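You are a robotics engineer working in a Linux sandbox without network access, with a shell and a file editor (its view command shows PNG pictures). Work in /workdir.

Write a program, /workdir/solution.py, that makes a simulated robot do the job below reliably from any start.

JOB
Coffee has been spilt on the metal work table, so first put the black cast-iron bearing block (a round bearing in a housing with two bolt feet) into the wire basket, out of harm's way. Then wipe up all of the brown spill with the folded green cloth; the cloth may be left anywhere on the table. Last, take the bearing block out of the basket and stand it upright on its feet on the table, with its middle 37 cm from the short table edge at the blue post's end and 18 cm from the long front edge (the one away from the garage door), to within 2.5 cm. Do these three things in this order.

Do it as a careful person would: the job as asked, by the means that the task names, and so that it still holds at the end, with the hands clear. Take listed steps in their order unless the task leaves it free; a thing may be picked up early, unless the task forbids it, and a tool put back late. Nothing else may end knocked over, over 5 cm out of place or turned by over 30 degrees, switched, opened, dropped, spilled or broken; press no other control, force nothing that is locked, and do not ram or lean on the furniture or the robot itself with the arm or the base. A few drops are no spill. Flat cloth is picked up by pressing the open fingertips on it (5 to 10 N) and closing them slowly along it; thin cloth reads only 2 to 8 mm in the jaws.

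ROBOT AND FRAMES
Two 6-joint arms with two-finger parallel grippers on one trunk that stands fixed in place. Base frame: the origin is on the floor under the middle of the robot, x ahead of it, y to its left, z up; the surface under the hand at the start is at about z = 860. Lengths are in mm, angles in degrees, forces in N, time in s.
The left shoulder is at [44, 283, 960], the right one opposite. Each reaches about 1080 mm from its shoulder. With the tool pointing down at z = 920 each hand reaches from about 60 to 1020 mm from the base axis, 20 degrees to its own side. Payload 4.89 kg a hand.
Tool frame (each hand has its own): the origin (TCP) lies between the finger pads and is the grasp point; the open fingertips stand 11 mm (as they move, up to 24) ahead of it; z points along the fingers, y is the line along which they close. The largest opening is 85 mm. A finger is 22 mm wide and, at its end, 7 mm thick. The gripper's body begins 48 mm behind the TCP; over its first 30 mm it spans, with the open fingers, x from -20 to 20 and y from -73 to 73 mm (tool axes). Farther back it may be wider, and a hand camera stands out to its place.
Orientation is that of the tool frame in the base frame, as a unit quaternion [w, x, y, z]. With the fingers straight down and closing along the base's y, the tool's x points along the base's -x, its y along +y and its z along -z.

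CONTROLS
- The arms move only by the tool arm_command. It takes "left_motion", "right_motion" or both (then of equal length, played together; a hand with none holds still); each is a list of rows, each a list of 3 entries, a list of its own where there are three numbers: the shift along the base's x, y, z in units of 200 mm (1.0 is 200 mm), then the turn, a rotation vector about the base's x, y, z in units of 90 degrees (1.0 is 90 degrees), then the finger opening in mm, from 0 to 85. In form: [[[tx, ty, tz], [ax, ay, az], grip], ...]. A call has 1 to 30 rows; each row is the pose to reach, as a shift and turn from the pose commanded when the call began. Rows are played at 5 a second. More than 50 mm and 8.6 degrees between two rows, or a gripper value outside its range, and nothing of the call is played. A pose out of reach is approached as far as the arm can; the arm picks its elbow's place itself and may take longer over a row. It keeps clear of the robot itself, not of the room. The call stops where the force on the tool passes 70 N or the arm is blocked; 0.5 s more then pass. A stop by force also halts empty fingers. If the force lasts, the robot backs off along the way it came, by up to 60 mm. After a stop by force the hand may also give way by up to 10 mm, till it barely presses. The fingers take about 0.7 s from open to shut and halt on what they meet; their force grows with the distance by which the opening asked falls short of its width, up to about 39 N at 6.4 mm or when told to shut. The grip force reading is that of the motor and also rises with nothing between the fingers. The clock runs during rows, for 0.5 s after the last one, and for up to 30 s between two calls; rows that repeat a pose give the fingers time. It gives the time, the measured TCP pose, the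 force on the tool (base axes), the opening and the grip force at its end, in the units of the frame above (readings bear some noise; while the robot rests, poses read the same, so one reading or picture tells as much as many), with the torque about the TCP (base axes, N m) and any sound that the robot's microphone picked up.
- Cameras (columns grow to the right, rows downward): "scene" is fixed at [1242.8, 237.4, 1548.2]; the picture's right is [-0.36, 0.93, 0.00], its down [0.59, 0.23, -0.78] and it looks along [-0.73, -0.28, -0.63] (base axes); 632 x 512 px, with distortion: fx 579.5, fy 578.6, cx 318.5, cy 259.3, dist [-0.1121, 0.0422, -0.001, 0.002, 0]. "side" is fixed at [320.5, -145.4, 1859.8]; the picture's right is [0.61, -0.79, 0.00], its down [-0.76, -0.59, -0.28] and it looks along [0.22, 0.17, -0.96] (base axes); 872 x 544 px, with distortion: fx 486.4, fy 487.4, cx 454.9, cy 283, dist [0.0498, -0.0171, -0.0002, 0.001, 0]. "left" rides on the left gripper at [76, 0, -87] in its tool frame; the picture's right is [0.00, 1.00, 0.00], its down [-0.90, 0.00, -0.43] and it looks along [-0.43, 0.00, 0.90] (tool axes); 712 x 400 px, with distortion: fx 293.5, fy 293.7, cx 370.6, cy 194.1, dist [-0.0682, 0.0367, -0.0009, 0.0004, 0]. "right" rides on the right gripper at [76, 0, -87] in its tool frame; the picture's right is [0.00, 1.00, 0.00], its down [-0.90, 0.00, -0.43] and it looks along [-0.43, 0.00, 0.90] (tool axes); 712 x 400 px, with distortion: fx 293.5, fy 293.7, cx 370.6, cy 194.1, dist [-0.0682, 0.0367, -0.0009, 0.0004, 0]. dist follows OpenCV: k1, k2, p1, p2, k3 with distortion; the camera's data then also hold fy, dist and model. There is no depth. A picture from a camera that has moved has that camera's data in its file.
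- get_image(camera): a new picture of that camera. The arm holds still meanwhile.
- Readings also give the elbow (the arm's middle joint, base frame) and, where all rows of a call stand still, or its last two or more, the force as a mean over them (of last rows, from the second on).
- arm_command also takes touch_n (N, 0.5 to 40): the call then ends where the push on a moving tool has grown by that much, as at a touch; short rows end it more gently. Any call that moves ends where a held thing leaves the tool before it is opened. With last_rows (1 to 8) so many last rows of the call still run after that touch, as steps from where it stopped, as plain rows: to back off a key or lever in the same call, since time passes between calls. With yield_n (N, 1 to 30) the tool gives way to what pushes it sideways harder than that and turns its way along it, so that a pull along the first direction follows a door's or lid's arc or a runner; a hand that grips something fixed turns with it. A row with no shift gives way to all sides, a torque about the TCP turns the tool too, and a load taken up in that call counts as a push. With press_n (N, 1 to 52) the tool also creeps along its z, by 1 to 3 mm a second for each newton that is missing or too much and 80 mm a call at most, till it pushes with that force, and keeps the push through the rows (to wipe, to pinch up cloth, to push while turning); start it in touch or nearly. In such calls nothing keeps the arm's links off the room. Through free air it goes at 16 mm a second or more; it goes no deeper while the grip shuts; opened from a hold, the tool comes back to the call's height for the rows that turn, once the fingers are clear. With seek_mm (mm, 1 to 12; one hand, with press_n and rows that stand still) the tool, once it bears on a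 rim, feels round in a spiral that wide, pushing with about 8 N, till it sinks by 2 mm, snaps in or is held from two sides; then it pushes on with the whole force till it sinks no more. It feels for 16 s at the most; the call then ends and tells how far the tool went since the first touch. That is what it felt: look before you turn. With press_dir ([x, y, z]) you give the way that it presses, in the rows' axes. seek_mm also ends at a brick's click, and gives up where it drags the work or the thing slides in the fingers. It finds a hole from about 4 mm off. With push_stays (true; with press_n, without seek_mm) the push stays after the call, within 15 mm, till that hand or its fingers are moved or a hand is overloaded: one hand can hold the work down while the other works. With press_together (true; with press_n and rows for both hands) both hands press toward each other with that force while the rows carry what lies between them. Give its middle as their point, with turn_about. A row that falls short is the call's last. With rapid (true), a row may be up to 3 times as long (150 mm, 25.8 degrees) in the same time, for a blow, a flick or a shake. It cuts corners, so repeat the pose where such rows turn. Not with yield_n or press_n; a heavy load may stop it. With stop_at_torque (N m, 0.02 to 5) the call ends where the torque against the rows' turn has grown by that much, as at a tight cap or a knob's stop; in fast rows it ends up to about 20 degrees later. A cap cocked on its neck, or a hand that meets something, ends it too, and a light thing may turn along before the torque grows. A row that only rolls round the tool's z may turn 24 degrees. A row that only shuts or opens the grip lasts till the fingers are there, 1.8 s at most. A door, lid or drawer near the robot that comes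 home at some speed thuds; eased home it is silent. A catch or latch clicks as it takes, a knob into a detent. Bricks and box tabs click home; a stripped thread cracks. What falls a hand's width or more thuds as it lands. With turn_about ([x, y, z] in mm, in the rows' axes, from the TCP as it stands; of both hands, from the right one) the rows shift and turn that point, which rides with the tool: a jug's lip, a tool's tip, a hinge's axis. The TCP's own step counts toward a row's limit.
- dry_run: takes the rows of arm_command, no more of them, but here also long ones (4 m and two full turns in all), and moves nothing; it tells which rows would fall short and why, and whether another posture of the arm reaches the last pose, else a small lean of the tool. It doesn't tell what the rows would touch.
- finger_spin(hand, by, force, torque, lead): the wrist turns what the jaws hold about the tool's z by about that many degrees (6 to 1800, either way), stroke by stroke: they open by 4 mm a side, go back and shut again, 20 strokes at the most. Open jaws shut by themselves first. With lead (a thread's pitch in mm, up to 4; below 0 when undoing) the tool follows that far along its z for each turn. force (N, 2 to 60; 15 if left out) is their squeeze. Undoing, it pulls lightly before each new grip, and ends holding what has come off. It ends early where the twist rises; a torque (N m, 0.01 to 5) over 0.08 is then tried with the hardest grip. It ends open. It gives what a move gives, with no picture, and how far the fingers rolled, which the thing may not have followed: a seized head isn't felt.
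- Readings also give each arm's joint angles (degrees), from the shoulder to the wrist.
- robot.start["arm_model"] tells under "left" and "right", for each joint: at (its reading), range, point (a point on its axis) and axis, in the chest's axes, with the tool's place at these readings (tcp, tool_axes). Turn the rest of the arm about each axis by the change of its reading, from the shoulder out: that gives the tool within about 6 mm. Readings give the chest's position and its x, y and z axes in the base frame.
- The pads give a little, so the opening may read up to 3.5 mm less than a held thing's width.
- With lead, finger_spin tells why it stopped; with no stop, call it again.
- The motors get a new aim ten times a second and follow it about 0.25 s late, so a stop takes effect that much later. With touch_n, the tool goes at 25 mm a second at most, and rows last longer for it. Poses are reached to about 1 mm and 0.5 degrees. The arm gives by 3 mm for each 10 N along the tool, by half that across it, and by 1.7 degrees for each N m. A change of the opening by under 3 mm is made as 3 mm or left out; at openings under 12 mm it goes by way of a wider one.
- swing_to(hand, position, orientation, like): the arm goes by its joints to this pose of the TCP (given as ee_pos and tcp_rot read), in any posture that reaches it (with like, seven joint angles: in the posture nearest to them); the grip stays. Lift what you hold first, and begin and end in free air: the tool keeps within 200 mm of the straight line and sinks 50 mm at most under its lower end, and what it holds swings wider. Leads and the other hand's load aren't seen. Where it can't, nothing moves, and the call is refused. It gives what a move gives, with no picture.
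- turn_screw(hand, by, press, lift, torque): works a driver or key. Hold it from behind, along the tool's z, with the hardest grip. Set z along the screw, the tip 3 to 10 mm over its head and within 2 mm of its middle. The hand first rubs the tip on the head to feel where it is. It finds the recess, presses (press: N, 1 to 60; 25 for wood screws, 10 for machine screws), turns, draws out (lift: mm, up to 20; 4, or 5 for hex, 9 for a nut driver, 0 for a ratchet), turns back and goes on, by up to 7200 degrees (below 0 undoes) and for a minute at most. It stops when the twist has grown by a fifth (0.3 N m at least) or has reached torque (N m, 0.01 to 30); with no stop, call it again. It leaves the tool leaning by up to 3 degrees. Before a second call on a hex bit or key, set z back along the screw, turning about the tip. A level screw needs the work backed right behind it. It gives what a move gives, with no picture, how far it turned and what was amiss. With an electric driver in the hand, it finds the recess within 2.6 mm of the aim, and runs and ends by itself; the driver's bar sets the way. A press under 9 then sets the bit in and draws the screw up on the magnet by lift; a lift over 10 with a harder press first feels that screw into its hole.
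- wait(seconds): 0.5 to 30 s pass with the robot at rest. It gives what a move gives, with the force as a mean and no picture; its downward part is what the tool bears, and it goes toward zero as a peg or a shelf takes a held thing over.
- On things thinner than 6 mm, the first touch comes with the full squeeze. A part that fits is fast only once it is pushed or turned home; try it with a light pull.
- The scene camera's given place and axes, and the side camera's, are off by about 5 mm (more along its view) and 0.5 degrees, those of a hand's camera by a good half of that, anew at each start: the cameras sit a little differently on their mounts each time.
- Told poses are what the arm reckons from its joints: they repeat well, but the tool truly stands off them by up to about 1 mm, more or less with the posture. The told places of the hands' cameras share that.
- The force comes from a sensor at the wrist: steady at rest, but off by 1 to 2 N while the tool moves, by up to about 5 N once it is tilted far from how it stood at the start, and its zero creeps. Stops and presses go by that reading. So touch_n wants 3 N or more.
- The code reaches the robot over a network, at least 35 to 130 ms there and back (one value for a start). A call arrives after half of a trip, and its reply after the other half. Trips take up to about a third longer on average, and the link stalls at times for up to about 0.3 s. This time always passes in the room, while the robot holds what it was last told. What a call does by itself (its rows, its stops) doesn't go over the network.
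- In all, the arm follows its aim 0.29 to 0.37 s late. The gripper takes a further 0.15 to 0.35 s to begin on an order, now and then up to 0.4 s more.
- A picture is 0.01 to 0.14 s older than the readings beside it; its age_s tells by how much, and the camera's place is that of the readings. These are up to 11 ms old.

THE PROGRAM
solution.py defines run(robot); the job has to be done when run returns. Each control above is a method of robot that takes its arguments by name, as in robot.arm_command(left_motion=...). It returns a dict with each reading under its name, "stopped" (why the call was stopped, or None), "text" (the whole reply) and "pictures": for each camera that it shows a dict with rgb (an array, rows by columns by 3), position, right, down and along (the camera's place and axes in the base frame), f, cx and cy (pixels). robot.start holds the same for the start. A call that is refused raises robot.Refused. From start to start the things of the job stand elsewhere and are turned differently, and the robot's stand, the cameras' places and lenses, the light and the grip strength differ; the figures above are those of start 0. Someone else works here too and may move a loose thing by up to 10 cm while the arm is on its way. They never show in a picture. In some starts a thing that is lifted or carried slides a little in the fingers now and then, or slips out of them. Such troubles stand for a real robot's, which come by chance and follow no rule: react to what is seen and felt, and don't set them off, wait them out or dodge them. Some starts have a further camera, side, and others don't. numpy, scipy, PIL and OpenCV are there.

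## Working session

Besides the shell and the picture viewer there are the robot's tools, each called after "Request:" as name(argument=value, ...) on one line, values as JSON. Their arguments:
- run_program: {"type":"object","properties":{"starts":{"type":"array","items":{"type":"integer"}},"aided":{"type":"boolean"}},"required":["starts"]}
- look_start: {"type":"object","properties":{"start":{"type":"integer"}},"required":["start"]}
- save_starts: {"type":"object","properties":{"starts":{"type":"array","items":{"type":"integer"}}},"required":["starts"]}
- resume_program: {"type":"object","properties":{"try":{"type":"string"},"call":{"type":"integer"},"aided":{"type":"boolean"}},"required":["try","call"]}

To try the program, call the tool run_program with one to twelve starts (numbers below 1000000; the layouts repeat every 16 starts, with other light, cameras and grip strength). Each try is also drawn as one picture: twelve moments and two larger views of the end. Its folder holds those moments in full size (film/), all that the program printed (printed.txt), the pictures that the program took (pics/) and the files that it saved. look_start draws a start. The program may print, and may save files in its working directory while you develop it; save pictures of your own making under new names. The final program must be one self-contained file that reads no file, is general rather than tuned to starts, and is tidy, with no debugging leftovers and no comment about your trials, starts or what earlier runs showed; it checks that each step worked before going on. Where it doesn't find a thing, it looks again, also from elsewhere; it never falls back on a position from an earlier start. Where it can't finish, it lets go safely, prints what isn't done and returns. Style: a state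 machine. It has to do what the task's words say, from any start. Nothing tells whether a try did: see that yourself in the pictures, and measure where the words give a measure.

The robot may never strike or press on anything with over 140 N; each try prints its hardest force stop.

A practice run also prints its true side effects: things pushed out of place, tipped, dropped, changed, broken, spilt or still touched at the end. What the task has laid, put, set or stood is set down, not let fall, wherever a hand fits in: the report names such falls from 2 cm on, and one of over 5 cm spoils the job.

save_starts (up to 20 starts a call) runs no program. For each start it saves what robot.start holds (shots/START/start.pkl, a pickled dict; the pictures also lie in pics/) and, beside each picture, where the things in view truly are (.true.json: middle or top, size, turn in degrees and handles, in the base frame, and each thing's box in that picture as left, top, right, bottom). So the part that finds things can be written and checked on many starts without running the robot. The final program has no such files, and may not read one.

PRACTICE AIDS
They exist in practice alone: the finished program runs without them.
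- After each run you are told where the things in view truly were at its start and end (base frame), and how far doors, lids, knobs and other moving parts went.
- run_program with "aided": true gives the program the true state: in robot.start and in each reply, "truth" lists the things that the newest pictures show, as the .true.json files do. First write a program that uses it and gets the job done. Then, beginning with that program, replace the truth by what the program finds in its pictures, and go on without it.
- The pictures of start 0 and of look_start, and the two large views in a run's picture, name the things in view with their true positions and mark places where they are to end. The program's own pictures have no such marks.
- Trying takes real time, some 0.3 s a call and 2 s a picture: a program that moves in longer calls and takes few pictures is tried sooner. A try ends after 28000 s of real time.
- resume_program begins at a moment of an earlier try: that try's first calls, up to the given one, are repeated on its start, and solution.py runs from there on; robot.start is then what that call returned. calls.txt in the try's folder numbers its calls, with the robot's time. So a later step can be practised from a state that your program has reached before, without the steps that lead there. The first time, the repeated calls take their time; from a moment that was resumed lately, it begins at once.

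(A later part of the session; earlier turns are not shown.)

```bash
cd /workdir && sed -n 1,520p solution.py
```

```text
"""Stow the bearing block in the basket, wipe up the coffee, then stand the block on its spot.

The job runs as a state machine (class Job):

    survey -> locate -> choose -> pick -> carry -> put_down -> let_go -> choose     block in the basket
           -> wipe -> inspect                                                       no brown left
           -> locate -> choose -> pick -> carry -> put_down -> let_go -> choose     block on its spot
           -> finish

A step that didn't work leads back to an earlier state, or to replan, nudge, recover or give_up.
Things are found by fitting models of their shapes to the camera pictures, and the block's way
is planned around the basket's walls and bail.
Lengths are in mm, angles in degrees, poses are 4 x 4 matrices in the base frame.
"""
import copy

import cv2
import numpy as np
from scipy import ndimage
from scipy.sparse import coo_matrix
from scipy.sparse.csgraph import dijkstra
from scipy.spatial.transform import Rotation

HANDS = ("right", "left")
UP = np.array([0.0, 0.0, 1.0])
TABLE_Z = 860.0


# ---------------------------------------------------------------- poses

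def turn(vector):
    """Rotation matrix (or matrices) of a rotation vector in degrees."""
    return Rotation.from_rotvec(np.array(vector, float), degrees=True).as_matrix()


def turn_between(a, b):
    """Rotation vector, in the base's axes, that takes pose a's orientation to pose b's."""
    change = b[..., :3, :3] @ np.swapaxes(a[..., :3, :3], -1, -2)
    return Rotation.from_matrix(change).as_rotvec(degrees=True)


def pose(position=(0, 0, 0), rotation=np.eye(3)):
    position, rotation = np.asarray(position, float), np.asarray(rotation, float)
    out = np.zeros(np.broadcast_shapes(position.shape[:-1], rotation.shape[:-2]) + (4, 4))
    out[..., :3, :3], out[..., :3, 3], out[..., 3, 3] = rotation, position, 1.0
    return out


def apply(frame, points):
    return np.asarray(points, float) @ np.swapaxes(frame[..., :3, :3], -1, -2) + frame[..., None, :3, 3]


def to_local(frame, points):
    return (np.asarray(points, float) - frame[:3, 3]) @ frame[:3, :3]


def shifted(frame, offset):
    return pose(frame[..., :3, 3] + offset, frame[..., :3, :3])


def backed(tool, distance):
    """The tool drawn back along its fingers."""
    return shifted(tool, -distance * tool[..., :3, 2])


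def distance(a, b):
    return float(np.linalg.norm(a[:3, 3] - b[:3, 3]))


def angle(a, b):
    return float(np.linalg.norm(turn_between(a, b)))


def heading(vector):
    return float(np.degrees(np.arctan2(vector[1], vector[0])))


def between(a, b, step, turn_step):
    """Poses on the straight way from a (left out) to b."""
    count = int(max(1, np.ceil(distance(a, b) / step), np.ceil(angle(a, b) / turn_step)))
    share = np.arange(1, count + 1)[:, None] / count
    return pose(a[:3, 3] + share * (b[:3, 3] - a[:3, 3]), turn(share * turn_between(a, b)) @ a[:3, :3])


def along_way(poses, step=8.0, turn_step=4.0):
    """Closely spaced poses through the given ones."""
    legs = [between(a, b, step, turn_step) for a, b in zip(poses[:-1], poses[1:])]
    return np.concatenate([np.array(poses[:1])] + legs)


def tool_turn(yaw, lean):
    """Fingers down, then leant so that they point toward the heading yaw, the camera trailing."""
    return turn(yaw * UP) @ turn([0, -lean, 0]) @ np.diag([-1.0, 1.0, -1.0])


# ---------------------------------------------------------------- the robot's body

def tip_reach(opening):
    """How far the fingertips stand ahead of the TCP."""
    return float(np.sqrt(57.5 ** 2 - (opening / 2 - 5.5) ** 2) - 33.0)


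def finger_balls(opening):
    """The two finger pads as balls (x, y, z, radius) in the tool frame."""
    tip = tip_reach(opening)
    return np.array([(x, side * (opening / 2 + 4), tip - back, 5.0)
                     for side in (-1, 1) for x in (-6, 6) for back in (5, 15, 26)])


def palm_balls(opening):
    """The rest of the hand as balls; the camera's own comes last."""
    tip, half, balls = tip_reach(opening), opening / 2, []
    for side in (-1, 1):
        knuckle, crank = np.array([half + 22, tip - 50]), np.array([55 + 0.08 * opening, -64 - 0.2 * opening])
        balls += [(0, side * (half + 11), tip - 36, 11), (0, side * 22, -70, 20), (0, side * 30, -92, 20)]
        balls += [(0, side * y, z, 13) for y, z in np.linspace(knuckle, crank, 3)]
        balls += [(x, side * y, z, 10) for x in (-9, 9)
                  for y, z in np.linspace([half + 7, tip - 47], [half / 2 + 10, -54], 2)]
        balls += [(-41, side * 6, z, 15) for z in (-96, -110)]
    balls += [(0, 0, z, 39) for z in (-128, -155, -185, -215)] + [(0, 0, -255, 48), (0, 0, -69, 21), (0, 0, -95, 24)]
    return np.array(balls + [(52, 0, -116, 9), (66, 0, -111, 9), (86, 0, -100, 19)], float)


class Arm:
    """Closed-form kinematics of one arm with its elbow up, from the robot's own arm model."""

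    def __init__(self, start, hand):
        model = start["arm_model"][hand]
        points, across = np.array(model["point"]), np.array(model["axis"][1])
        tcp, fingers = np.array(model["tcp"]), np.array(model["tool_axes"][2])

        def in_plane(a, b):
            return np.linalg.norm(np.cross(b - a, across))

        self.base = points[0] + start["chest position"]
        self.upper, self.fore = in_plane(points[1], points[3]), in_plane(points[3], points[4])
        self.offset = float((points[0] - points[5]) @ across)
        self.tool = float((tcp - points[5]) @ fingers)
        self.link = float(np.linalg.norm(tcp - self.tool * fingers - points[5]))
        self.roll_limit = min(abs(limit) for limit in model["range"][6])

    def solve(self, tools):
        """For tool poses: the reach to spare (below 0 if a joint is at its end) and the centres of the arm's balls."""
        fingers = tools[..., :3, 2]
        wrist = tools[..., :3, 3] - self.tool * fingers
        ray = wrist - self.base
        radius = np.maximum(np.hypot(ray[..., 0], ray[..., 1]), 200.0)
        swing = np.arctan2(ray[..., 1], ray[..., 0]) + np.arcsin(self.offset / radius)
        ahead = np.stack([np.cos(swing), np.sin(swing), 0 * swing], -1)
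        across = np.cross(UP, ahead)
        link = np.cross(across, fingers)
        bend = np.linalg.norm(link, axis=-1)
        link = link / np.maximum(bend, 1e-6)[..., None]
        joint = wrist + self.link * link
        out, high = np.sum((joint - self.base) * ahead, -1), joint[..., 2] - self.base[2]
        span = np.hypot(out, high)
        roll = np.degrees(np.arctan2(np.sum(tools[..., :3, 1] * link, -1), np.sum(tools[..., :3, 0] * link, -1)))
        from_other_arm = np.linalg.norm((wrist - self.base * (1, -1, 1))[..., :2], axis=-1)
        spare = np.minimum.reduce([self.upper + self.fore - span, span - 230, out - 120, from_other_arm - 275,
                                   4 * (self.roll_limit - 8 - np.abs(roll)), 200 * (bend - 0.4)])
        cosine = (span ** 2 + self.upper ** 2 - self.fore ** 2) / (2 * span * self.upper)
        lift = (np.arctan2(high, out) + np.arccos(np.clip(cosine, -1, 1)))[..., None]
        elbow = self.base + self.upper * (np.cos(lift) * ahead + np.sin(lift) * UP)
        end = joint + self.offset * across
        centres = [joint, (joint + end) / 2] + [end + share * (elbow - end) for share in np.linspace(0, 1, 6)]
        return spare, np.stack(centres, -2)


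ARM_RADIUS = 50.0
CAMERA_AT = np.array([76.0, 0.0, -87.0])
CAMERA_TILT = 25.5


def camera_pose(place, yaw, pitch):
    """The tool pose that puts its camera at a place, looking pitch degrees ahead of straight down."""
    rotation = tool_turn(yaw, pitch - CAMERA_TILT)
    return pose(np.asarray(place, float) - rotation @ CAMERA_AT, rotation)


def aimed_pose(target, far, yaw, pitch):
    """The tool pose whose camera looks at a target from that far."""
    sight = turn(yaw * UP) @ turn([0, -pitch, 0]) @ -UP
    return camera_pose(target - far * sight, yaw, pitch)


# ---------------------------------------------------------------- pictures

def sample(image, pixels, outside=0.0):
    """The image's values at (column, row) places."""
    flat = pixels.reshape(-1, 2).astype(np.float32)
    padded = np.resize(flat, (len(flat) // 1024 + 1, 1024, 2))
    values = cv2.remap(image, padded, None, cv2.INTER_LINEAR, borderValue=(outside,) * 3)
    return values.reshape((-1,) + image.shape[2:])[:len(flat)].reshape(pixels.shape[:-1] + image.shape[2:])


class View:
    """One picture with its camera, and how much each pixel counts: not at all where a known thing hides it."""

    def __init__(self, picture, correction=(0, 0, 0)):
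        self.place = np.array(picture["position"], float) + correction
        self.axes = np.array([picture["right"], picture["down"], picture["along"]], float)
        self.focal = np.array([picture["f"], picture.get("fy", picture["f"])])
        self.centre = np.array([picture["cx"], picture["cy"]])
        self.dist = np.array(picture.get("dist", np.zeros(5)), float)
        rgb = cv2.GaussianBlur(picture["rgb"].astype(np.float32), (0, 0), 0.6)
        self.colour = np.log(rgb + 12.0)
        self.tone = np.log(rgb.mean(2) + 12.0)
        self.usual = float(np.percentile(self.tone, 68))
        # Low where the picture is green, and low where it is full of fine lines.
        self.pale = self.colour @ np.float32([0.5, -1, 0.5])
        detail = np.abs(self.tone - cv2.GaussianBlur(self.tone, (0, 0), 1.6))
        self.calm = -np.log(cv2.GaussianBlur(detail, (0, 0), 1.2) + 0.012)
        self.clear = np.pad(np.ones_like(self.tone[2:-2, 2:-2]), 2)

    def behind(self, balls, weight=0.0):
        """The same view with less weight, or none, on the pixels that these balls (x, y, z, radius) cover."""
        rows, columns = self.tone.shape
        coarse = np.stack(np.meshgrid(np.arange(1.5, columns, 4), np.arange(1.5, rows, 4)), -1)
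        offsets = balls[:, :3] - self.place
        depth = self.rays(coarse) @ offsets.T
        hidden = (depth > 0) & (np.sum(offsets ** 2, 1) - depth ** 2 < balls[:, 3] ** 2)
        covered = cv2.resize(hidden.any(-1).astype(np.float32), (columns, rows)) > 0.1
        view = copy.copy(self)
        view.clear = self.clear * np.where(covered, np.float32(weight), np.float32(1))
        return view

    def project(self, points):
        local = (np.asarray(points, float) - self.place) @ self.axes.T
        flat = np.clip(local[..., :2] / np.maximum(local[..., 2:], 1e-3), -3, 3)
        x, y = flat[..., 0], flat[..., 1]
        k1, k2, p1, p2, k3 = self.dist
        square = np.minimum(x * x + y * y, 2.2)
        gain = 1 + square * (k1 + square * (k2 + square * k3))
        bent = np.stack([x * gain + 2 * p1 * x * y + p2 * (square + 2 * x * x),
                         y * gain + 2 * p2 * x * y + p1 * (square + 2 * y * y)], -1)
        return bent * self.focal + self.centre

    def rays(self, pixels):
        flat = (np.asarray(pixels, float).reshape(-1, 1, 2) - self.centre) / self.focal
        straight = cv2.undistortPoints(flat, np.eye(3), self.dist)[:, 0]
        rays = np.column_stack([straight, np.ones(len(straight))]) @ self.axes
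        return (rays / np.linalg.norm(rays, axis=1, keepdims=True)).reshape(np.shape(pixels)[:-1] + (3,))

    def sees(self, points):
        return sample(self.clear, self.project(points)) > 0.1

    def scale(self, point):
        """Pixels to the mm at a point."""
        return float(self.focal[0] / max((point - self.place) @ self.axes[2], 30.0))

    def from_above(self, image, grid):
        """The image's values at the grid's points, and which of these are in sight."""
        pixels = self.project(grid)
        return sample(image, pixels), sample(self.clear, pixels) > 0.9


def level_grid(frame, xs, ys, z):
    """Points on a level plane, indexed [x, y], in the axes of a frame that lies on the table."""
    x, y = np.meshgrid(xs, ys, indexing="ij")
    return apply(frame, np.stack([x, y, np.full(x.shape, z - frame[2, 3])], -1))


def blobs(mask, least):
    """The masks of connected patches of at least so many cells, the largest first."""
    labels, _ = ndimage.label(mask)
    sizes = np.bincount(labels.ravel())
    return [labels == k for k in np.argsort(-sizes) if k and sizes[k] >= least]


# ---------------------------------------------------------------- fitting shapes to pictures

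def box(xs, ys, zs):
    return np.array([(x, y, z) for x in xs for y in ys for z in zs], float)


def lattice(reach, step, zs=(0,)):
    """Shifts on a square grid, the shortest first."""
    steps = np.arange(-reach, reach + 0.1, step)
    shifts = box(steps, steps, zs)
    return shifts[np.argsort(np.linalg.norm(shifts, axis=1), kind="stable")]


def drum(radius, ys):
    """Corners of a cylinder about the y axis."""
    around = np.radians(np.arange(0, 360, 15))
    return np.array([(radius * np.cos(a), y, radius * np.sin(a)) for a in around for y in ys])


def outline(view, frame, parts, spacing):
    """Points on the outline of a body made of convex parts, and the outline's normals in the picture."""
    points, pixels, normals, hulls = [], [], [], []
    for part in parts:
        flat = view.project(apply(frame, part))
        order = cv2.convexHull(flat.astype(np.float32), returnPoints=False)[:, 0]
        ends, flat_ends = part[np.r_[order, order[0]]], flat[np.r_[order, order[0]]]
        sides = np.diff(flat_ends, axis=0)
        lengths = np.linalg.norm(sides, axis=1) + 1e-6
        outward = sides[:, ::-1] * [1, -1] / lengths[:, None]
        run = np.r_[0, np.cumsum(lengths)]
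        marks = np.arange(0, min(run[-1], 3000), spacing * view.scale(frame[:3, 3]))
        side = np.searchsorted(run, marks, "right") - 1
        share = ((marks - run[side]) / lengths[side])[:, None]
        points.append(ends[side] + share * (ends[side + 1] - ends[side]))
        pixels.append(flat_ends[side] + share * sides[side])
        normals.append(outward[side])
        hulls.append((outward, np.sum(outward * flat_ends[:-1], 1)))
    points, pixels, normals = np.vstack(points), np.vstack(pixels), np.vstack(normals)
    free = np.all([((pixels + normals) @ outward.T - levels).max(1) > 0 for outward, levels in hulls], 0)
    return points[free], normals[free]


def contrast(view, image, frames, marks, width, cap):
    """For each frame: how much lower the image is inside the outline than outside, from -1 to 1."""
    points, normals = marks
    pixels = view.project(apply(frames, points))
    step = normals * max(1.5, width * view.scale(frames[0, :3, 3]))
    seen = sample(view.clear, pixels + step)
    rise = np.clip((sample(image, pixels + step) - sample(image, pixels - step)) / cap, -1, 1)
    return np.sum(rise * seen, 1) / np.maximum(seen.sum(1), 0.6 * len(points) + 1)


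def refine(frame, judge, spread, rounds=10):
    """Improves a pose by drawing ever closer variants of it. spread: base axes' shifts, then turns."""
    chance, spread = np.random.default_rng(0), np.array(spread, float)
    for _ in range(rounds):
        steps = chance.standard_normal((120, 6)) * spread
        steps = np.vstack([np.zeros(6), steps, -steps])
        scores = judge(varied(frame, steps), 0.6 * spread[:3].max())
        best = steps[np.argsort(-scores)[:16]]
        frame = varied(frame, best.mean(0))
        spread = 0.45 * spread + 0.55 * best.std(0)
    return frame, float(judge(frame[None], 2.0)[0])


def varied(frame, steps):
    return pose(frame[:3, 3] + steps[..., :3], turn(steps[..., 3:]) @ frame[:3, :3])


def mount_error(picture, tool, opening):
    """How far a hand's camera sits off its told place, in the tool's axes, from where it sees the finger pads."""
    view = View(picture)
    end = tip_reach(opening) - 3
    pads = [box([-11, 11], [side * opening / 2], [end - 36, end]) for side in (-1, 1)]

    def judge(frames, width):
        marks = outline(view, tool @ frames[0], pads, 2.0)
        return contrast(view, view.tone, tool @ frames, marks, np.clip(width / 2, 0.8, 1.5), 0.5)

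    frames = pose(lattice(9, 1.5, np.arange(-12, 13, 2)))
    frame, score = refine(frames[judge(frames, 3.0).argmax()], judge, (1, 1, 1.5, 0, 0, 0), 5)
    return -frame[:3, 3] if score > 0.55 else None


# ---------------------------------------------------------------- the table

def line_evidence(view, frame, offsets, stations):
    """For lines across a frame's x axis, on the table's level: how far each stands out along its length."""
    colour, seen = view.from_above(view.colour, level_grid(frame, offsets, stations, TABLE_Z))
    stretches = (len(offsets), -1, 20)
    strength = np.linalg.norm(np.gradient(colour.reshape(*stretches, 3).mean(2), axis=0), axis=-1)
    beside = ndimage.convolve1d(strength, np.r_[1, 1, np.zeros(7), 1, 1] / 4, axis=0)
    seen = ndimage.minimum_filter1d(seen.reshape(stretches).all(2), 11, axis=0, mode="constant")
    standing = np.clip((strength - beside) / (strength + beside + 0.01), -0.7, 0.7) * seen
    mean = standing.sum(1) / np.maximum(seen.sum(1), 1)
    return np.maximum(0.7 * ndimage.maximum_filter1d(mean, 5) + 0.3 * mean, 0.02), seen.sum(1) >= 5


def find_edge(views, frames, offsets, stations):
    """The line on which the views agree best, as a frame on it, or None."""
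    scores = np.zeros((len(frames), len(offsets)))
    for k, frame in enumerate(frames):
        evidence, seen = np.moveaxis([line_evidence(view, frame, offsets, stations) for view in views], 1, 0)
        count = seen.sum(0)
        scores[k] = (count >= 2) * np.prod(np.where(seen, evidence, 1), 0) ** (1 / np.maximum(count, 1))
    k, i = np.unravel_index(scores.argmax(), scores.shape)
    return frames[k] @ pose([offsets[i], 0, 0]) if scores[k, i] > 0.3 else None


def find_table(views):
    """The table's frame: at its front left corner, x into the table, y out past the short edge."""
    frames = [pose(TABLE_Z * UP, turn(yaw * UP)) for yaw in np.arange(-6, 6.1, 0.5)]
    front = find_edge(views, frames, np.arange(240, 700, 2.0), np.arange(-520, 280, 2.0))
    if front is None:
        return None
    quarter = pose(rotation=turn(90 * UP))
    end = find_edge(views, [front @ quarter], np.arange(100, 700, 2.0), np.arange(-400, 0, 2.0))
    return None if end is None else end @ quarter.T


# ---------------------------------------------------------------- the bearing block
# Its frame: at the middle of the bore, x along the feet, y toward the jutting inner ring, z up.

BORE_HEIGHT = 32.0
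FOOT = (-29.5, -17.5)
BLOCK_PARTS = [np.vstack([box([side * 37.5, side * 57.5], [-16, 16], FOOT), box([side * 29], [-10.5, 10.5], FOOT),
                          box([side * 61.5], [-12.5, 12.5], FOOT)]) for side in (-1, 1)]
BLOCK_PARTS += [np.vstack([drum(30, [-10.5, 10.5]), box([-35, 35], [-10.5, 10.5], [FOOT[0], -20])]),
                drum(10.5, [0, 19.5]) + UP]
BLOCK_CORNERS = np.vstack(BLOCK_PARTS + [box([-59, 59], [-14, 14], [-BORE_HEIGHT])])
BLOCK_INSIDE = np.vstack([box([-52, -38, -24, -8, 8, 24, 38, 52], [0], [-24]), box([-20, 20], [0], [-8, 8]),
                          box([-10, 0, 10], [0], [20])])
NIPPLE = np.array([(-24.0, 0, 24), (-26, 0, 26), (-26, 0, 23), (-23, 0, 26)])
# Roll and pitch: on its feet, on its plain face, on its ring, then leaning against something.
ATTITUDES = [(0, 0), (97, 0), (-81, 0), (45, 0), (-45, 0), (0, 25), (0, -25), (0, 50), (0, -50),
             (90, 30), (-90, 30), (90, -30), (-90, -30)]
STABLE_UPS = np.array([turn([roll, 0, 0])[2] for roll, _ in ATTITUDES[:3]])


def resting(place, rotation, level):
    """The block, turned like that, with its lowest point on a level."""
    return pose([place[0], place[1], level - (BLOCK_CORNERS @ rotation[2]).min()], rotation)


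def block_likeness(views, frames, width):
    """Scores poses by the block's darkness and by its dark outline, away from the bright grease nipple."""
    total = 0.0
    for view in views:
        points, normals = outline(view, frames[0], BLOCK_PARTS, 4.0)
        nipple = apply(frames[0], NIPPLE)[0]
        apart = np.linalg.norm(view.project(apply(frames[0], points)) - view.project(nipple), axis=1)
        dull = (apart > 12 * view.scale(nipple)) | (view.scale(nipple) < view.scale(frames[0, :3, 3]))
        marks = points[dull], normals[dull]
        pixels = view.project(apply(frames, BLOCK_INSIDE))
        dark, seen = np.clip((view.usual - sample(view.tone, pixels) - 0.3) / 0.6, -1, 1), sample(view.clear, pixels)
        total += 0.75 * contrast(view, view.tone, frames, marks, max(width, 2.0), 1.0)
        total += 0.25 * np.sum(dark * seen, 1) / np.maximum(seen.sum(1), len(BLOCK_INSIDE) / 2)
    return total / len(views)


def lacks_nipple(view, frame):
    """Whether a view shows only black where the block, if it stood like that, would show its bright nipple."""
    nipple = apply(frame, NIPPLE)
    facing = (view.place - nipple[0]) @ (nipple[0] - frame[:3, 3]) > 0
    return facing and view.sees(nipple).all() and sample(view.tone, view.project(nipple)).max() < view.usual - 0.6


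def settle_block(views, frame, level, trust=0.04):
    """Refines a pose of the block as it rests on a level. The ring changes sides if that gains more than the trust."""
    def judge(frames, width):
        gap = apply(frames, BLOCK_CORNERS)[..., 2].min(1) - level
        tilt = np.degrees(np.arccos(np.clip((frames[:, 2, :3] @ STABLE_UPS.T).max(1), -1, 1)))
        return block_likeness(views, frames, width) - 0.01 * np.abs(gap) - 0.008 * np.minimum(tilt, 8)

    same, flipped = [refine(resting(frame[:3, 3], frame[:3, :3] @ turn(flip * UP), level), judge, (4, 4, 2, 5, 5, 5))
                     for flip in (0, 180)]
    hint = np.mean([int(lacks_nipple(view, same[0])) - int(lacks_nipple(view, flipped[0])) for view in views])
    return flipped if flipped[1] + 0.07 * hint > same[1] + trust else same


def search_block(views, spot, level):
    """The best pose of the block about a spot, whether it stands, lies or leans, and its score."""
    shifts, rough = lattice(24, 6), []
    for roll, pitch in ATTITUDES:
        for yaw in range(0, 360, 15):
            rotation = turn(yaw * UP) @ turn([0, pitch, 0]) @ turn([roll, 0, 0])
            frames = shifted(resting(spot, rotation, level), shifts)
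            scores = block_likeness(views, frames, 5.0)
            rough.append((frames[scores.argmax()], scores.max(), (roll, pitch)))
    rough.sort(key=lambda guess: -guess[1])
    chosen = rough[:3] + [next(guess for guess in rough if guess[2] == attitude) for attitude in ATTITUDES[:3]]
    return max((settle_block(views, guess[0], level, 0) for guess in chosen), key=lambda fit: fit[1])


def held_block(view, tool, block):
    """The block between the fingers, where it can only slide and turn in the pads' plane, and seldom does."""
    start = np.linalg.inv(tool) @ block

    def judge(frames, width):
        slide = np.linalg.norm(frames[:, :3, 3] - start[:3, 3], axis=1)
        twist = np.linalg.norm(turn_between(start, frames), axis=1)
        return block_likeness([view], tool @ frames, width) - 0.01 * np.minimum(np.hypot(slide, twist), 12)

    fits = [refine(shifted(start, [0, 0, out]), judge, (spread, 0, spread, 0, 1.5 * spread, 0))
            for out, spread in ((0, 1.5), (6, 6))]
    frame, score = max(fits, key=lambda fit: fit[1])
    return tool @ frame, score


def dark_spots(views, grid, most):
    """Places of the grid (4 mm wide) that are dark over some width in the views that see them."""
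    tones = np.array([sample(view.usual - view.tone, view.project(grid)) for view in views])
    seen = np.array([sample(view.clear, view.project(grid)) for view in views])
    dark = ndimage.gaussian_filter(np.sum(np.clip(tones, 0, 1) * seen, 0) / np.maximum(seen.sum(0), 0.5), 3.5)
    peaks = (dark == ndimage.maximum_filter(dark, 9)) & (dark > 0.4)
    return grid[peaks][np.argsort(-dark[peaks])[:most]]


# ---------------------------------------------------------------- the basket
# Its frame: on the table under its middle, x along the bail.

BASKET_HALF = np.array([124.0, 84.0])
BASKET_FLOOR, BASKET_RIM, BAIL_HEIGHT, BAIL_HALF = 14.0, 71.0, 192.0, 127.0
BASKET_BODY = box([-127, 127], [-87, 87], [BASKET_FLOOR - 2, BASKET_RIM + 1])
BASKET_GRIP = drum(8, [-50, 50])[:, [1, 0, 2]] + BAIL_HEIGHT * UP


def basket_judge(views):
    """Scores poses by the bail's black grip and by the outline of the wire mesh; it stands about upright."""
    def judge(frames, width):
        total = 0.0
        for view in views:
            grip = outline(view, frames[0], [BASKET_GRIP], 4.0)
            body = outline(view, frames[0], [BASKET_BODY], 7.0)
            total += 0.4 * contrast(view, view.tone, frames, grip, np.clip(width, 2.0, 6.0), 0.8)
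            total += 0.6 * contrast(view, view.calm, frames, body, max(width, 4.0), 0.8)
        tilt = np.degrees(np.arccos(np.clip(frames[:, 2, 2], -1, 1)))
        return total / len(views) - 0.006 * tilt - 0.003 * np.abs(frames[:, 2, 3] - TABLE_Z)
    return judge


def follow_basket(view, frame):
    """The basket's pose and score if it has at most slid a little from a known pose."""
    return refine(frame, basket_judge([view]), (6, 6, 0, 0, 0, 3), 8)


def settle_basket(views, frame):
    """Refines a guess: first upright, then tilted, since a foot may hang over the table's edge."""
    judge = basket_judge(views)
    upright = pose([*frame[:2, 3], TABLE_Z], turn(heading(frame[:3, 0]) * UP))
    rough, _ = refine(upright, judge, (6, 6, 0, 0, 0, 3), 6)
```

Request:
run_program(starts=[200,201,202,203,204,205,206,207,208,209,210,211], aided=false)

```text
start 200: the program ran to its end; ended at 236 s after 115 calls; force stops 0; side effects: none; picture: runs/033_start200/film.png
truly, at the start (base frame, mm): black pillow block bearing middle [855.0, -22.0, 893.0], turned -90.0 degrees; wire parts basket top [570.0, -310.0, 874.0], turned 0.0 degrees; folded cleaning cloth middle [545.0, 227.0, 870.0], turned -175.0 degrees; table front strip top [575.0, -470.0, 860.0], turned -90.0 degrees; wire parts basket middle [570.0, -310.0, 960.0], turned 0.0 degrees; split coupling cover middle [860.0, 226.0, 892.0], turned -90.0 degrees; dark v-belt sheave middle [854.0, 102.0, 872.0], turned -90.0 degrees; bearing inner ring middle [853.0, -22.0, 892.0], turned to 0.0 degrees (shut 0.0, open 360.0)
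truly, at the end (base frame, mm): black pillow block bearing middle [619.0, -55.0, 893.0], turned -75.0 degrees; wire parts basket top [570.0, -310.0, 874.0], turned 0.0 degrees; folded cleaning cloth middle [648.0, 183.0, 870.0], turned -166.0 degrees; table front strip top [575.0, -470.0, 860.0], turned -90.0 degrees
truly, parts that move: bearing inner ring turns from 0 (shut) to 360 (open) degrees: 0 at the start, -9 to 0.1 on the way, -9 at the end; long puller jaw turns from -4 (shut) to 45 (open) degrees: -0 at the start, -0 to -0 on the way, -0 at the end; short puller jaw turns from -4 (shut) to 45 (open) degrees: -0 at the start, -0 to -0 on the way, -0 at the end; puller forcing screw turns from 0 (shut) to 6912 (open) degrees: 1440 at the start, 1440 to 1440 on the way, 1440 at the end; puller screw point slides from 0 (shut) to 24 (open) mm: 5 at the start, 5 to 5 on the way, 5 at the end
Done.

start 201: the program ran to its end; ended at 242 s after 116 calls; force stops 0; side effects: none; picture: runs/033_start201/film.png
truly, at the start (base frame, mm): black pillow block bearing middle [873.0, 63.0, 893.0], turned -90.0 degrees; wire parts basket top [553.0, -220.0, 874.0], turned -76.0 degrees; folded cleaning cloth middle [632.0, 287.0, 870.0], turned 101.0 degrees; table front strip top [575.0, -370.0, 860.0], turned -90.0 degrees; wire parts basket middle [553.0, -220.0, 960.0], turned -76.0 degrees; split coupling cover middle [860.0, 326.0, 892.0], turned -90.0 degrees; dark v-belt sheave middle [855.0, 202.0, 872.0], turned -90.0 degrees
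truly, at the end (base frame, mm): black pillow block bearing middle [618.0, 42.0, 893.0], turned -152.0 degrees; wire parts basket top [553.0, -220.0, 874.0], turned -76.0 degrees; folded cleaning cloth middle [614.0, 304.0, 870.0], turned 101.0 degrees; table front strip top [575.0, -370.0, 860.0], turned -90.0 degrees
truly, parts that move: bearing inner ring turns from 0 (shut) to 360 (open) degrees: 0 at the start, -0.2 to 3.8 on the way, 3.8 at the end; long puller jaw turns from -4 (shut) to 45 (open) degrees: -0 at the start, -0 to -0 on the way, -0 at the end; short puller jaw turns from -4 (shut) to 45 (open) degrees: -0 at the start, -0 to -0 on the way, -0 at the end; puller forcing screw turns from 0 (shut) to 6912 (open) degrees: 1440 at the start, 1440 to 1440 on the way, 1440 at the end; puller screw point slides from 0 (shut) to 24 (open) mm: 5 at the start, 5 to 5 on the way, 5 at the end
Done.

start 202: the program ran to its end; ended at 220 s after 100 calls; force stops 0; side effects: none; picture: runs/033_start202/film.png
truly, at the start (base frame, mm): black pillow block bearing middle [870.0, 30.0, 893.0], turned -90.0 degrees; wire parts basket top [552.0, -259.0, 874.0], turned 172.0 degrees; folded cleaning cloth middle [613.0, 234.0, 870.0], turned -59.0 degrees; table front strip top [575.0, -420.0, 860.0], turned -90.0 degrees; wire parts basket middle [552.0, -259.0, 960.0], turned 172.0 degrees; bearing inner ring middle [868.0, 30.0, 892.0], turned to 0.0 degrees (shut 0.0, open 360.0)
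truly, at the end (base frame, mm): black pillow block bearing middle [619.0, -5.0, 893.0], turned -53.0 degrees; wire parts basket top [552.0, -259.0, 874.0], turned 172.0 degrees; folded cleaning cloth middle [610.0, 253.0, 870.0], turned -59.0 degrees; table front strip top [575.0, -420.0, 860.0], turned -90.0 degrees
truly, parts that move: bearing inner ring turns from 0 (shut) to 360 (open) degrees: 0 at the start, -2.5 to 0 on the way, -1.8 at the end; long puller jaw turns from -4 (shut) to 45 (open) degrees: -0 at the start, -0 to -0 on the way, -0 at the end; short puller jaw turns from -4 (shut) to 45 (open) degrees: -0 at the start, -0 to -0 on the way, -0 at the end; puller forcing screw turns from 0 (shut) to 6912 (open) degrees: 1440 at the start, 1440 to 1440 on the way, 1440 at the end; puller screw point slides from 0 (shut) to 24 (open) mm: 5 at the start, 5 to 5 on the way, 5 at the end; black valve button slides from 0 (shut) to 4 (open) mm: -0 at the start, -0 to -0 on the way, -0 at the end
Done.

start 203: the program ran to its end; ended at 286 s after 145 calls; force stops 0; side effects: none; picture: runs/033_start203/film.png
truly, at the start (base frame, mm): black pillow block bearing middle [873.0, 13.0, 893.0], turned -90.0 degrees; wire parts basket top [536.0, -246.0, 874.0], turned 13.0 degrees; folded cleaning cloth middle [653.0, 267.0, 870.0], turned -84.0 degrees; table front strip top [575.0, -420.0, 860.0], turned -90.0 degrees; wire parts basket middle [536.0, -246.0, 960.0], turned 13.0 degrees; split coupling cover middle [860.0, 276.0, 892.0], turned -90.0 degrees; dark v-belt sheave middle [855.0, 152.0, 872.0], turned -90.0 degrees
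truly, at the end (base frame, mm): black pillow block bearing middle [622.0, -5.0, 893.0], turned -152.0 degrees; wire parts basket top [536.0, -246.0, 874.0], turned 13.0 degrees; folded cleaning cloth middle [612.0, 251.0, 870.0], turned -83.0 degrees; table front strip top [575.0, -420.0, 860.0], turned -90.0 degrees
truly, parts that move: bearing inner ring turns from 0 (shut) to 360 (open) degrees: 0 at the start, -14.4 to 0.6 on the way, -14.3 at the end; long puller jaw turns from -4 (shut) to 45 (open) degrees: -0 at the start, -0 to -0 on the way, -0 at the end; short puller jaw turns from -4 (shut) to 45 (open) degrees: -0 at the start, -0 to -0 on the way, -0 at the end; puller forcing screw turns from 0 (shut) to 6912 (open) degrees: 1440 at the start, 1440 to 1440 on the way, 1440 at the end; puller screw point slides from 0 (shut) to 24 (open) mm: 5 at the start, 5 to 5 on the way, 5 at the end
Done.

start 204: the program ran to its end; ended at 237 s after 117 calls; force stops 0; side effects: none; picture: runs/033_start204/film.png
truly, at the start (base frame, mm): black pillow block bearing middle [854.0, 20.0, 893.0], turned -90.0 degrees; wire parts basket top [568.0, -272.0, 874.0], turned -178.0 degrees; folded cleaning cloth middle [621.0, 226.0, 870.0], turned -141.0 degrees; table front strip top [575.0, -420.0, 860.0], turned -90.0 degrees; wire parts basket middle [568.0, -272.0, 960.0], turned -178.0 degrees; split coupling cover middle [860.0, 276.0, 892.0], turned -90.0 degrees; dark v-belt sheave middle [855.0, 152.0, 872.0], turned -90.0 degrees; bearing inner ring middle [852.0, 20.0, 892.0], turned to 0.0 degrees (shut 0.0, open 360.0)
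truly, at the end (base frame, mm): black pillow block bearing middle [620.0, -8.0, 893.0], turned -74.0 degrees; wire parts basket top [568.0, -272.0, 874.0], turned -178.0 degrees; folded cleaning cloth middle [610.0, 242.0, 870.0], turned -140.0 degrees; table front strip top [575.0, -420.0, 860.0], turned -90.0 degrees
truly, parts that move: bearing inner ring turns from 0 (shut) to 360 (open) degrees: 0 at the start, -10 to 0.3 on the way, -10 at the end; long puller jaw turns from -4 (shut) to 45 (open) degrees: -0 at the start, -0 to -0 on the way, -0 at the end; short puller jaw turns from -4 (shut) to 45 (open) degrees: -0 at the start, -0 to -0 on the way, -0 at the end; puller forcing screw turns from 0 (shut) to 6912 (open) degrees: 1440 at the start, 1440 to 1440 on the way, 1440 at the end; puller screw point slides from 0 (shut) to 24 (open) mm: 5 at the start, 5 to 5 on the way, 5 at the end
Done.

start 205: the program ran to its end; ended at 214 s after 106 calls; force stops 0; side effects: none; picture: runs/033_start205/film.png
truly, at the start (base frame, mm): black pillow block bearing middle [823.0, 13.0, 893.0], turned -90.0 degrees; wire parts basket top [508.0, -275.0, 874.0], turned -174.0 degrees; folded cleaning cloth middle [577.0, 273.0, 870.0], turned 166.0 degrees; table front strip top [525.0, -420.0, 860.0], turned -90.0 degrees; wire parts basket middle [508.0, -275.0, 960.0], turned -174.0 degrees; split coupling cover middle [810.0, 276.0, 892.0], turned -90.0 degrees; dark v-belt sheave middle [805.0, 152.0, 872.0], turned -90.0 degrees; bearing inner ring middle [821.0, 13.0, 892.0], turned to 0.0 degrees (shut 0.0, open 360.0)
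truly, at the end (base frame, mm): black pillow block bearing middle [572.0, -8.0, 893.0], turned -160.0 degrees; wire parts basket top [508.0, -275.0, 874.0], turned -174.0 degrees; folded cleaning cloth middle [564.0, 257.0, 870.0], turned 166.0 degrees; table front strip top [525.0, -420.0, 860.0], turned -90.0 degrees
truly, parts that move: bearing inner ring turns from 0 (shut) to 360 (open) degrees: 0 at the start, -0.1 to 3.1 on the way, 3.1 at the end; long puller jaw turns from -4 (shut) to 45 (open) degrees: -0 at the start, -0 to -0 on the way, -0 at the end; short puller jaw turns from -4 (shut) to 45 (open) degrees: -0 at the start, -0 to -0 on the way, -0 at the end; puller forcing screw turns from 0 (shut) to 6912 (open) degrees: 1440 at the start, 1440 to 1440 on the way, 1440 at the end; puller screw point slides from 0 (shut) to 24 (open) mm: 5 at the start, 5 to 5 on the way, 5 at the end
Done.

start 206: the program ran to its end; ended at 221 s after 112 calls; force stops 0; side effects: none; picture: runs/033_start206/film.png
truly, at the start (base frame, mm): black pillow block bearing middle [856.0, -2.0, 893.0], turned -90.0 degrees; wire parts basket top [561.0, -244.0, 874.0], turned -146.0 degrees; folded cleaning cloth middle [642.0, 251.0, 870.0], turned 60.0 degrees; table front strip top [575.0, -420.0, 860.0], turned -90.0 degrees; wire parts basket middle [561.0, -244.0, 960.0], turned -146.0 degrees; split coupling cover middle [860.0, 276.0, 892.0], turned -90.0 degrees; dark v-belt sheave middle [855.0, 152.0, 872.0], turned -90.0 degrees; bearing inner ring middle [854.0, -2.0, 892.0], turned to 0.0 degrees (shut 0.0, open 360.0); polished stepped shaft middle [922.0, 126.0, 873.0], turned -90.0 degrees; long puller jaw middle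 [978.0, 135.0, 868.0], turned to -0.0 degrees (shut -4.0, open 45.0); short puller jaw middle [999.0, 103.0, 868.0], turned to -0.0 degrees (shut -4.0, open 45.0); two-jaw gear puller middle [1016.0, 133.0, 871.0], turned -146.0 degrees
truly, at the end (base frame, mm): black pillow block bearing middle [618.0, -9.0, 893.0], turned -147.0 degrees; wire parts basket top [561.0, -244.0, 874.0], turned -146.0 degrees; folded cleaning cloth middle [614.0, 250.0, 870.0], turned 60.0 degrees; table front strip top [575.0, -420.0, 860.0], turned -90.0 degrees
truly, parts that move: bearing inner ring turns from 0 (shut) to 360 (open) degrees: 0 at the start, -5.8 to 0.8 on the way, -2.1 at the end; long puller jaw turns from -4 (shut) to 45 (open) degrees: -0 at the start, -0 to -0 on the way, -0 at the end; short puller jaw turns from -4 (shut) to 45 (open) degrees: -0 at the start, -0 to -0 on the way, -0 at the end; puller forcing screw turns from 0 (shut) to 6912 (open) degrees: 1440 at the start, 1440 to 1440 on the way, 1440 at the end; puller screw point slides from 0 (shut) to 24 (open) mm: 5 at the start, 5 to 5 on the way, 5 at the end
Done.

start 207: the program ran to its end; ended at 299 s after 139 calls; force stops 0; side effects: none; picture: runs/033_start207/film.png
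truly, at the start (base frame, mm): black pillow block bearing middle [813.0, 77.0, 893.0], turned -90.0 degrees; wire parts basket top [515.0, -198.0, 874.0], turned -25.0 degrees; folded cleaning cloth middle [596.0, 319.0, 870.0], turned 115.0 degrees; table front strip top [525.0, -370.0, 860.0], turned -90.0 degrees; wire parts basket middle [515.0, -198.0, 960.0], turned -25.0 degrees; split coupling cover middle [810.0, 326.0, 892.0], turned -90.0 degrees; dark v-belt sheave middle [804.0, 202.0, 872.0], turned -90.0 degrees; bearing inner ring middle [811.0, 77.0, 892.0], turned to 0.0 degrees (shut 0.0, open 360.0)
truly, at the end (base frame, mm): black pillow block bearing middle [574.0, 43.0, 893.0], turned -56.0 degrees; wire parts basket top [515.0, -198.0, 874.0], turned -25.0 degrees; folded cleaning cloth middle [514.0, 290.0, 870.0], turned 115.0 degrees; table front strip top [525.0, -370.0, 860.0], turned -90.0 degrees
truly, parts that move: bearing inner ring turns from 0 (shut) to 360 (open) degrees: 0 at the start, -11.7 to 0 on the way, -11.7 at the end; long puller jaw turns from -4 (shut) to 45 (open) degrees: -0 at the start, -0 to -0 on the way, -0 at the end; short puller jaw turns from -4 (shut) to 45 (open) degrees: -0 at the start, -0 to -0 on the way, -0 at the end; puller forcing screw turns from 0 (shut) to 6912 (open) degrees: 1440 at the start, 1440 to 1440 on the way, 1440 at the end; puller screw point slides from 0 (shut) to 24 (open) mm: 5 at the start, 5 to 5 on the way, 5 at the end
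Done.

start 208: the program ran to its end; ended at 215 s after 100 calls; force stops 0; side effects: none; picture: runs/033_start208/film.png
truly, at the start (base frame, mm): black pillow block bearing middle [873.0, 13.0, 893.0], turned -90.0 degrees; wire parts basket top [549.0, -279.0, 874.0], turned -167.0 degrees; folded cleaning cloth middle [631.0, 254.0, 870.0], turned 94.0 degrees; table front strip top [575.0, -420.0, 860.0], turned -90.0 degrees; wire parts basket middle [549.0, -279.0, 960.0], turned -167.0 degrees; split coupling cover middle [860.0, 276.0, 892.0], turned -90.0 degrees; dark v-belt sheave middle [855.0, 152.0, 872.0], turned -90.0 degrees
truly, at the end (base frame, mm): black pillow block bearing middle [621.0, -8.0, 893.0], turned -153.0 degrees; wire parts basket top [549.0, -279.0, 874.0], turned -167.0 degrees; folded cleaning cloth middle [615.0, 248.0, 870.0], turned 94.0 degrees; table front strip top [575.0, -420.0, 860.0], turned -90.0 degrees
truly, parts that move: bearing inner ring turns from 0 (shut) to 360 (open) degrees: 0 at the start, -1.1 to 0 on the way, -0.8 at the end; long puller jaw turns from -4 (shut) to 45 (open) degrees: -0 at the start, -0 to -0 on the way, -0 at the end; short puller jaw turns from -4 (shut) to 45 (open) degrees: -0 at the start, -0 to -0 on the way, -0 at the end; puller forcing screw turns from 0 (shut) to 6912 (open) degrees: 1440 at the start, 1440 to 1440 on the way, 1440 at the end; puller screw point slides from 0 (shut) to 24 (open) mm: 5 at the start, 5 to 5 on the way, 5 at the end
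Done.

start 209: the program ran to its end; ended at 237 s after 122 calls; force stops 0; side effects: none; picture: runs/033_start209/film.png
truly, at the start (base frame, mm): black pillow block bearing middle [855.0, 14.0, 893.0], turned -90.0 degrees; wire parts basket top [570.0, -260.0, 874.0], turned 0.0 degrees; folded cleaning cloth middle [592.0, 235.0, 870.0], turned 128.0 degrees; table front strip top [575.0, -420.0, 860.0], turned -90.0 degrees; wire parts basket middle [570.0, -260.0, 960.0], turned 0.0 degrees; steel spur gear middle [775.0, -555.0, 874.0], turned -90.0 degrees
truly, at the end (base frame, mm): black pillow block bearing middle [621.0, -4.0, 893.0], turned -75.0 degrees; wire parts basket top [570.0, -260.0, 874.0], turned 0.0 degrees; folded cleaning cloth middle [615.0, 253.0, 870.0], turned 128.0 degrees; table front strip top [575.0, -420.0, 860.0], turned -90.0 degrees
truly, parts that move: bearing inner ring turns from 0 (shut) to 360 (open) degrees: 0 at the start, -0.2 to 3.3 on the way, 3.3 at the end; long puller jaw turns from -4 (shut) to 45 (open) degrees: -0 at the start, -0 to -0 on the way, -0 at the end; short puller jaw turns from -4 (shut) to 45 (open) degrees: -0 at the start, -0 to -0 on the way, -0 at the end; puller forcing screw turns from 0 (shut) to 6912 (open) degrees: 1440 at the start, 1440 to 1440 on the way, 1440 at the end; puller screw point slides from 0 (shut) to 24 (open) mm: 5 at the start, 5 to 5 on the way, 5 at the end
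Done.

start 210: the program ran to its end; ended at 226 s after 114 calls; force stops 0; side effects: none; picture: runs/033_start210/film.png
truly, at the start (base frame, mm): black pillow block bearing middle [923.0, 63.0, 893.0], turned -90.0 degrees; wire parts basket top [620.0, -210.0, 874.0], turned 0.0 degrees; folded cleaning cloth middle [665.0, 301.0, 870.0], turned -14.0 degrees; table front strip top [625.0, -370.0, 860.0], turned -90.0 degrees; wire parts basket middle [620.0, -210.0, 960.0], turned 0.0 degrees
truly, at the end (base frame, mm): black pillow block bearing middle [672.0, 44.0, 893.0], turned -75.0 degrees; wire parts basket top [620.0, -210.0, 874.0], turned 0.0 degrees; folded cleaning cloth middle [661.0, 299.0, 870.0], turned -14.0 degrees; table front strip top [625.0, -370.0, 860.0], turned -90.0 degrees
truly, parts that move: bearing inner ring turns from 0 (shut) to 360 (open) degrees: 0 at the start, -0.7 to 0.4 on the way, 0.4 at the end; long puller jaw turns from -4 (shut) to 45 (open) degrees: -0 at the start, -0 to -0 on the way, -0 at the end; short puller jaw turns from -4 (shut) to 45 (open) degrees: -0 at the start, -0 to -0 on the way, -0 at the end; puller forcing screw turns from 0 (shut) to 6912 (open) degrees: 1440 at the start, 1440 to 1440 on the way, 1440 at the end; puller screw point slides from 0 (shut) to 24 (open) mm: 5 at the start, 5 to 5 on the way, 5 at the end
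Done.

start 211: the program ran to its end; ended at 246 s after 116 calls; force stops 0; side effects: none; picture: runs/033_start211/film.png
truly, at the start (base frame, mm): black pillow block bearing middle [923.0, 13.0, 893.0], turned -90.0 degrees; wire parts basket top [601.0, -245.0, 874.0], turned -63.0 degrees; folded cleaning cloth middle [711.0, 227.0, 870.0], turned 143.0 degrees; table front strip top [625.0, -420.0, 860.0], turned -90.0 degrees; wire parts basket middle [601.0, -245.0, 960.0], turned -63.0 degrees
truly, at the end (base frame, mm): black pillow block bearing middle [673.0, -6.0, 893.0], turned -19.0 degrees; wire parts basket top [601.0, -245.0, 874.0], turned -63.0 degrees; folded cleaning cloth middle [666.0, 258.0, 870.0], turned 143.0 degrees; table front strip top [625.0, -420.0, 860.0], turned -90.0 degrees
truly, parts that move: bearing inner ring turns from 0 (shut) to 360 (open) degrees: 0 at the start, 0 to 20.7 on the way, 10.7 at the end; long puller jaw turns from -4 (shut) to 45 (open) degrees: -0 at the start, -0 to -0 on the way, -0 at the end; short puller jaw turns from -4 (shut) to 45 (open) degrees: -0 at the start, -0 to -0 on the way, -0 at the end; puller forcing screw turns from 0 (shut) to 6912 (open) degrees: 1440 at the start, 1440 to 1440 on the way, 1440 at the end; puller screw point slides from 0 (shut) to 24 (open) mm: 5 at the start, 5 to 5 on the way, 5 at the end
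Done.
```

```bash
cd /workdir && cat cover2.py | head -60; ls runs/033_start200 runs/033_start200/film; ls runs/033_start200/pics | wc -l; cat runs/033_start203/printed.txt; sed -n 1,8p runs/033_start203/calls.txt | cut -c1-300
```

```text
import os; os.environ['OMP_NUM_THREADS']='1'; os.environ['OPENBLAS_NUM_THREADS']='1'
exec(open('tp.py').read().split("if __name__")[0])
FEET=box(np.linspace(-61,61,13),[-16,16],[-30])
def real_gap(room,P):
    x,y,_=coordinates(room.table,P)
    return min(zone_gap(LID,x,y).min(),(np.hypot(x-415,y+212)-46).min(),(np.hypot(x-420,y+88)-52).min(),(469-x).min())
def sample_case(k,what):
    rng=np.random.default_rng(k); j=layout(k%16); room=j.room
    while True:
        a=rng.uniform(0,6.283); d=rng.uniform(30,100)*np.array([np.cos(a),np.sin(a),0]); yaw=rng.uniform(-25,25)
        if what=='block':
            b=varied(j.block,np.r_[d,0,0,yaw]); P=apply(b,FEET)
            if min(real_gap(room,P),room.cloth_gap(P).min())>3: j.block=b; break
        else:
            b=varied(room.basket,np.r_[d,0,0,yaw]); P=apply(b,box(np.linspace(-127,127,9),np.linspace(-87,87,7),[0]))
            if real_gap(room,P)>3 and room.cloth_gap(P).min()>3 and room.edge_gap(b[:3,3])>70: room.basket=b; break
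    return j,d,yaw
if __name__=='__main__':
  for k in eval(sys.argv[2]):
    j,d,yaw=sample_case(k,sys.argv[1]); t0=time.time(); b=j.block; sg=j.room.wall_gap(j.room.spill).min()
    r=play_out(j,True)
    if r!='ok 2': print(k,k%16,b[:2,3].round(),d[:2].round(),round(yaw),'spot-wall %.0f spill-wall %.0f'%(j.room.wall_gap(j.room.spot),sg),r,j.kinds,'%.0fs'%(time.time()-t0),flush=True)
runs/033_start200:
calls.txt
film
film.png
pics
printed.txt
solution.py

runs/033_start200/film:
00_0s.png
01_12s.png
02_52s.png
03_65s.png
04_78s.png
05_98s.png
06_112s.png
07_142s.png
08_164s.png
09_185s.png
10_216s.png
11_236s.png
106
Done.
1 1.3 s arm_command
2 3.0 s arm_command
3 6.5 s arm_command
4 8.7 s arm_command
5 8.8 s get_image
6 11.2 s arm_command
7 11.4 s get_image
8 14.8 s arm_command
```

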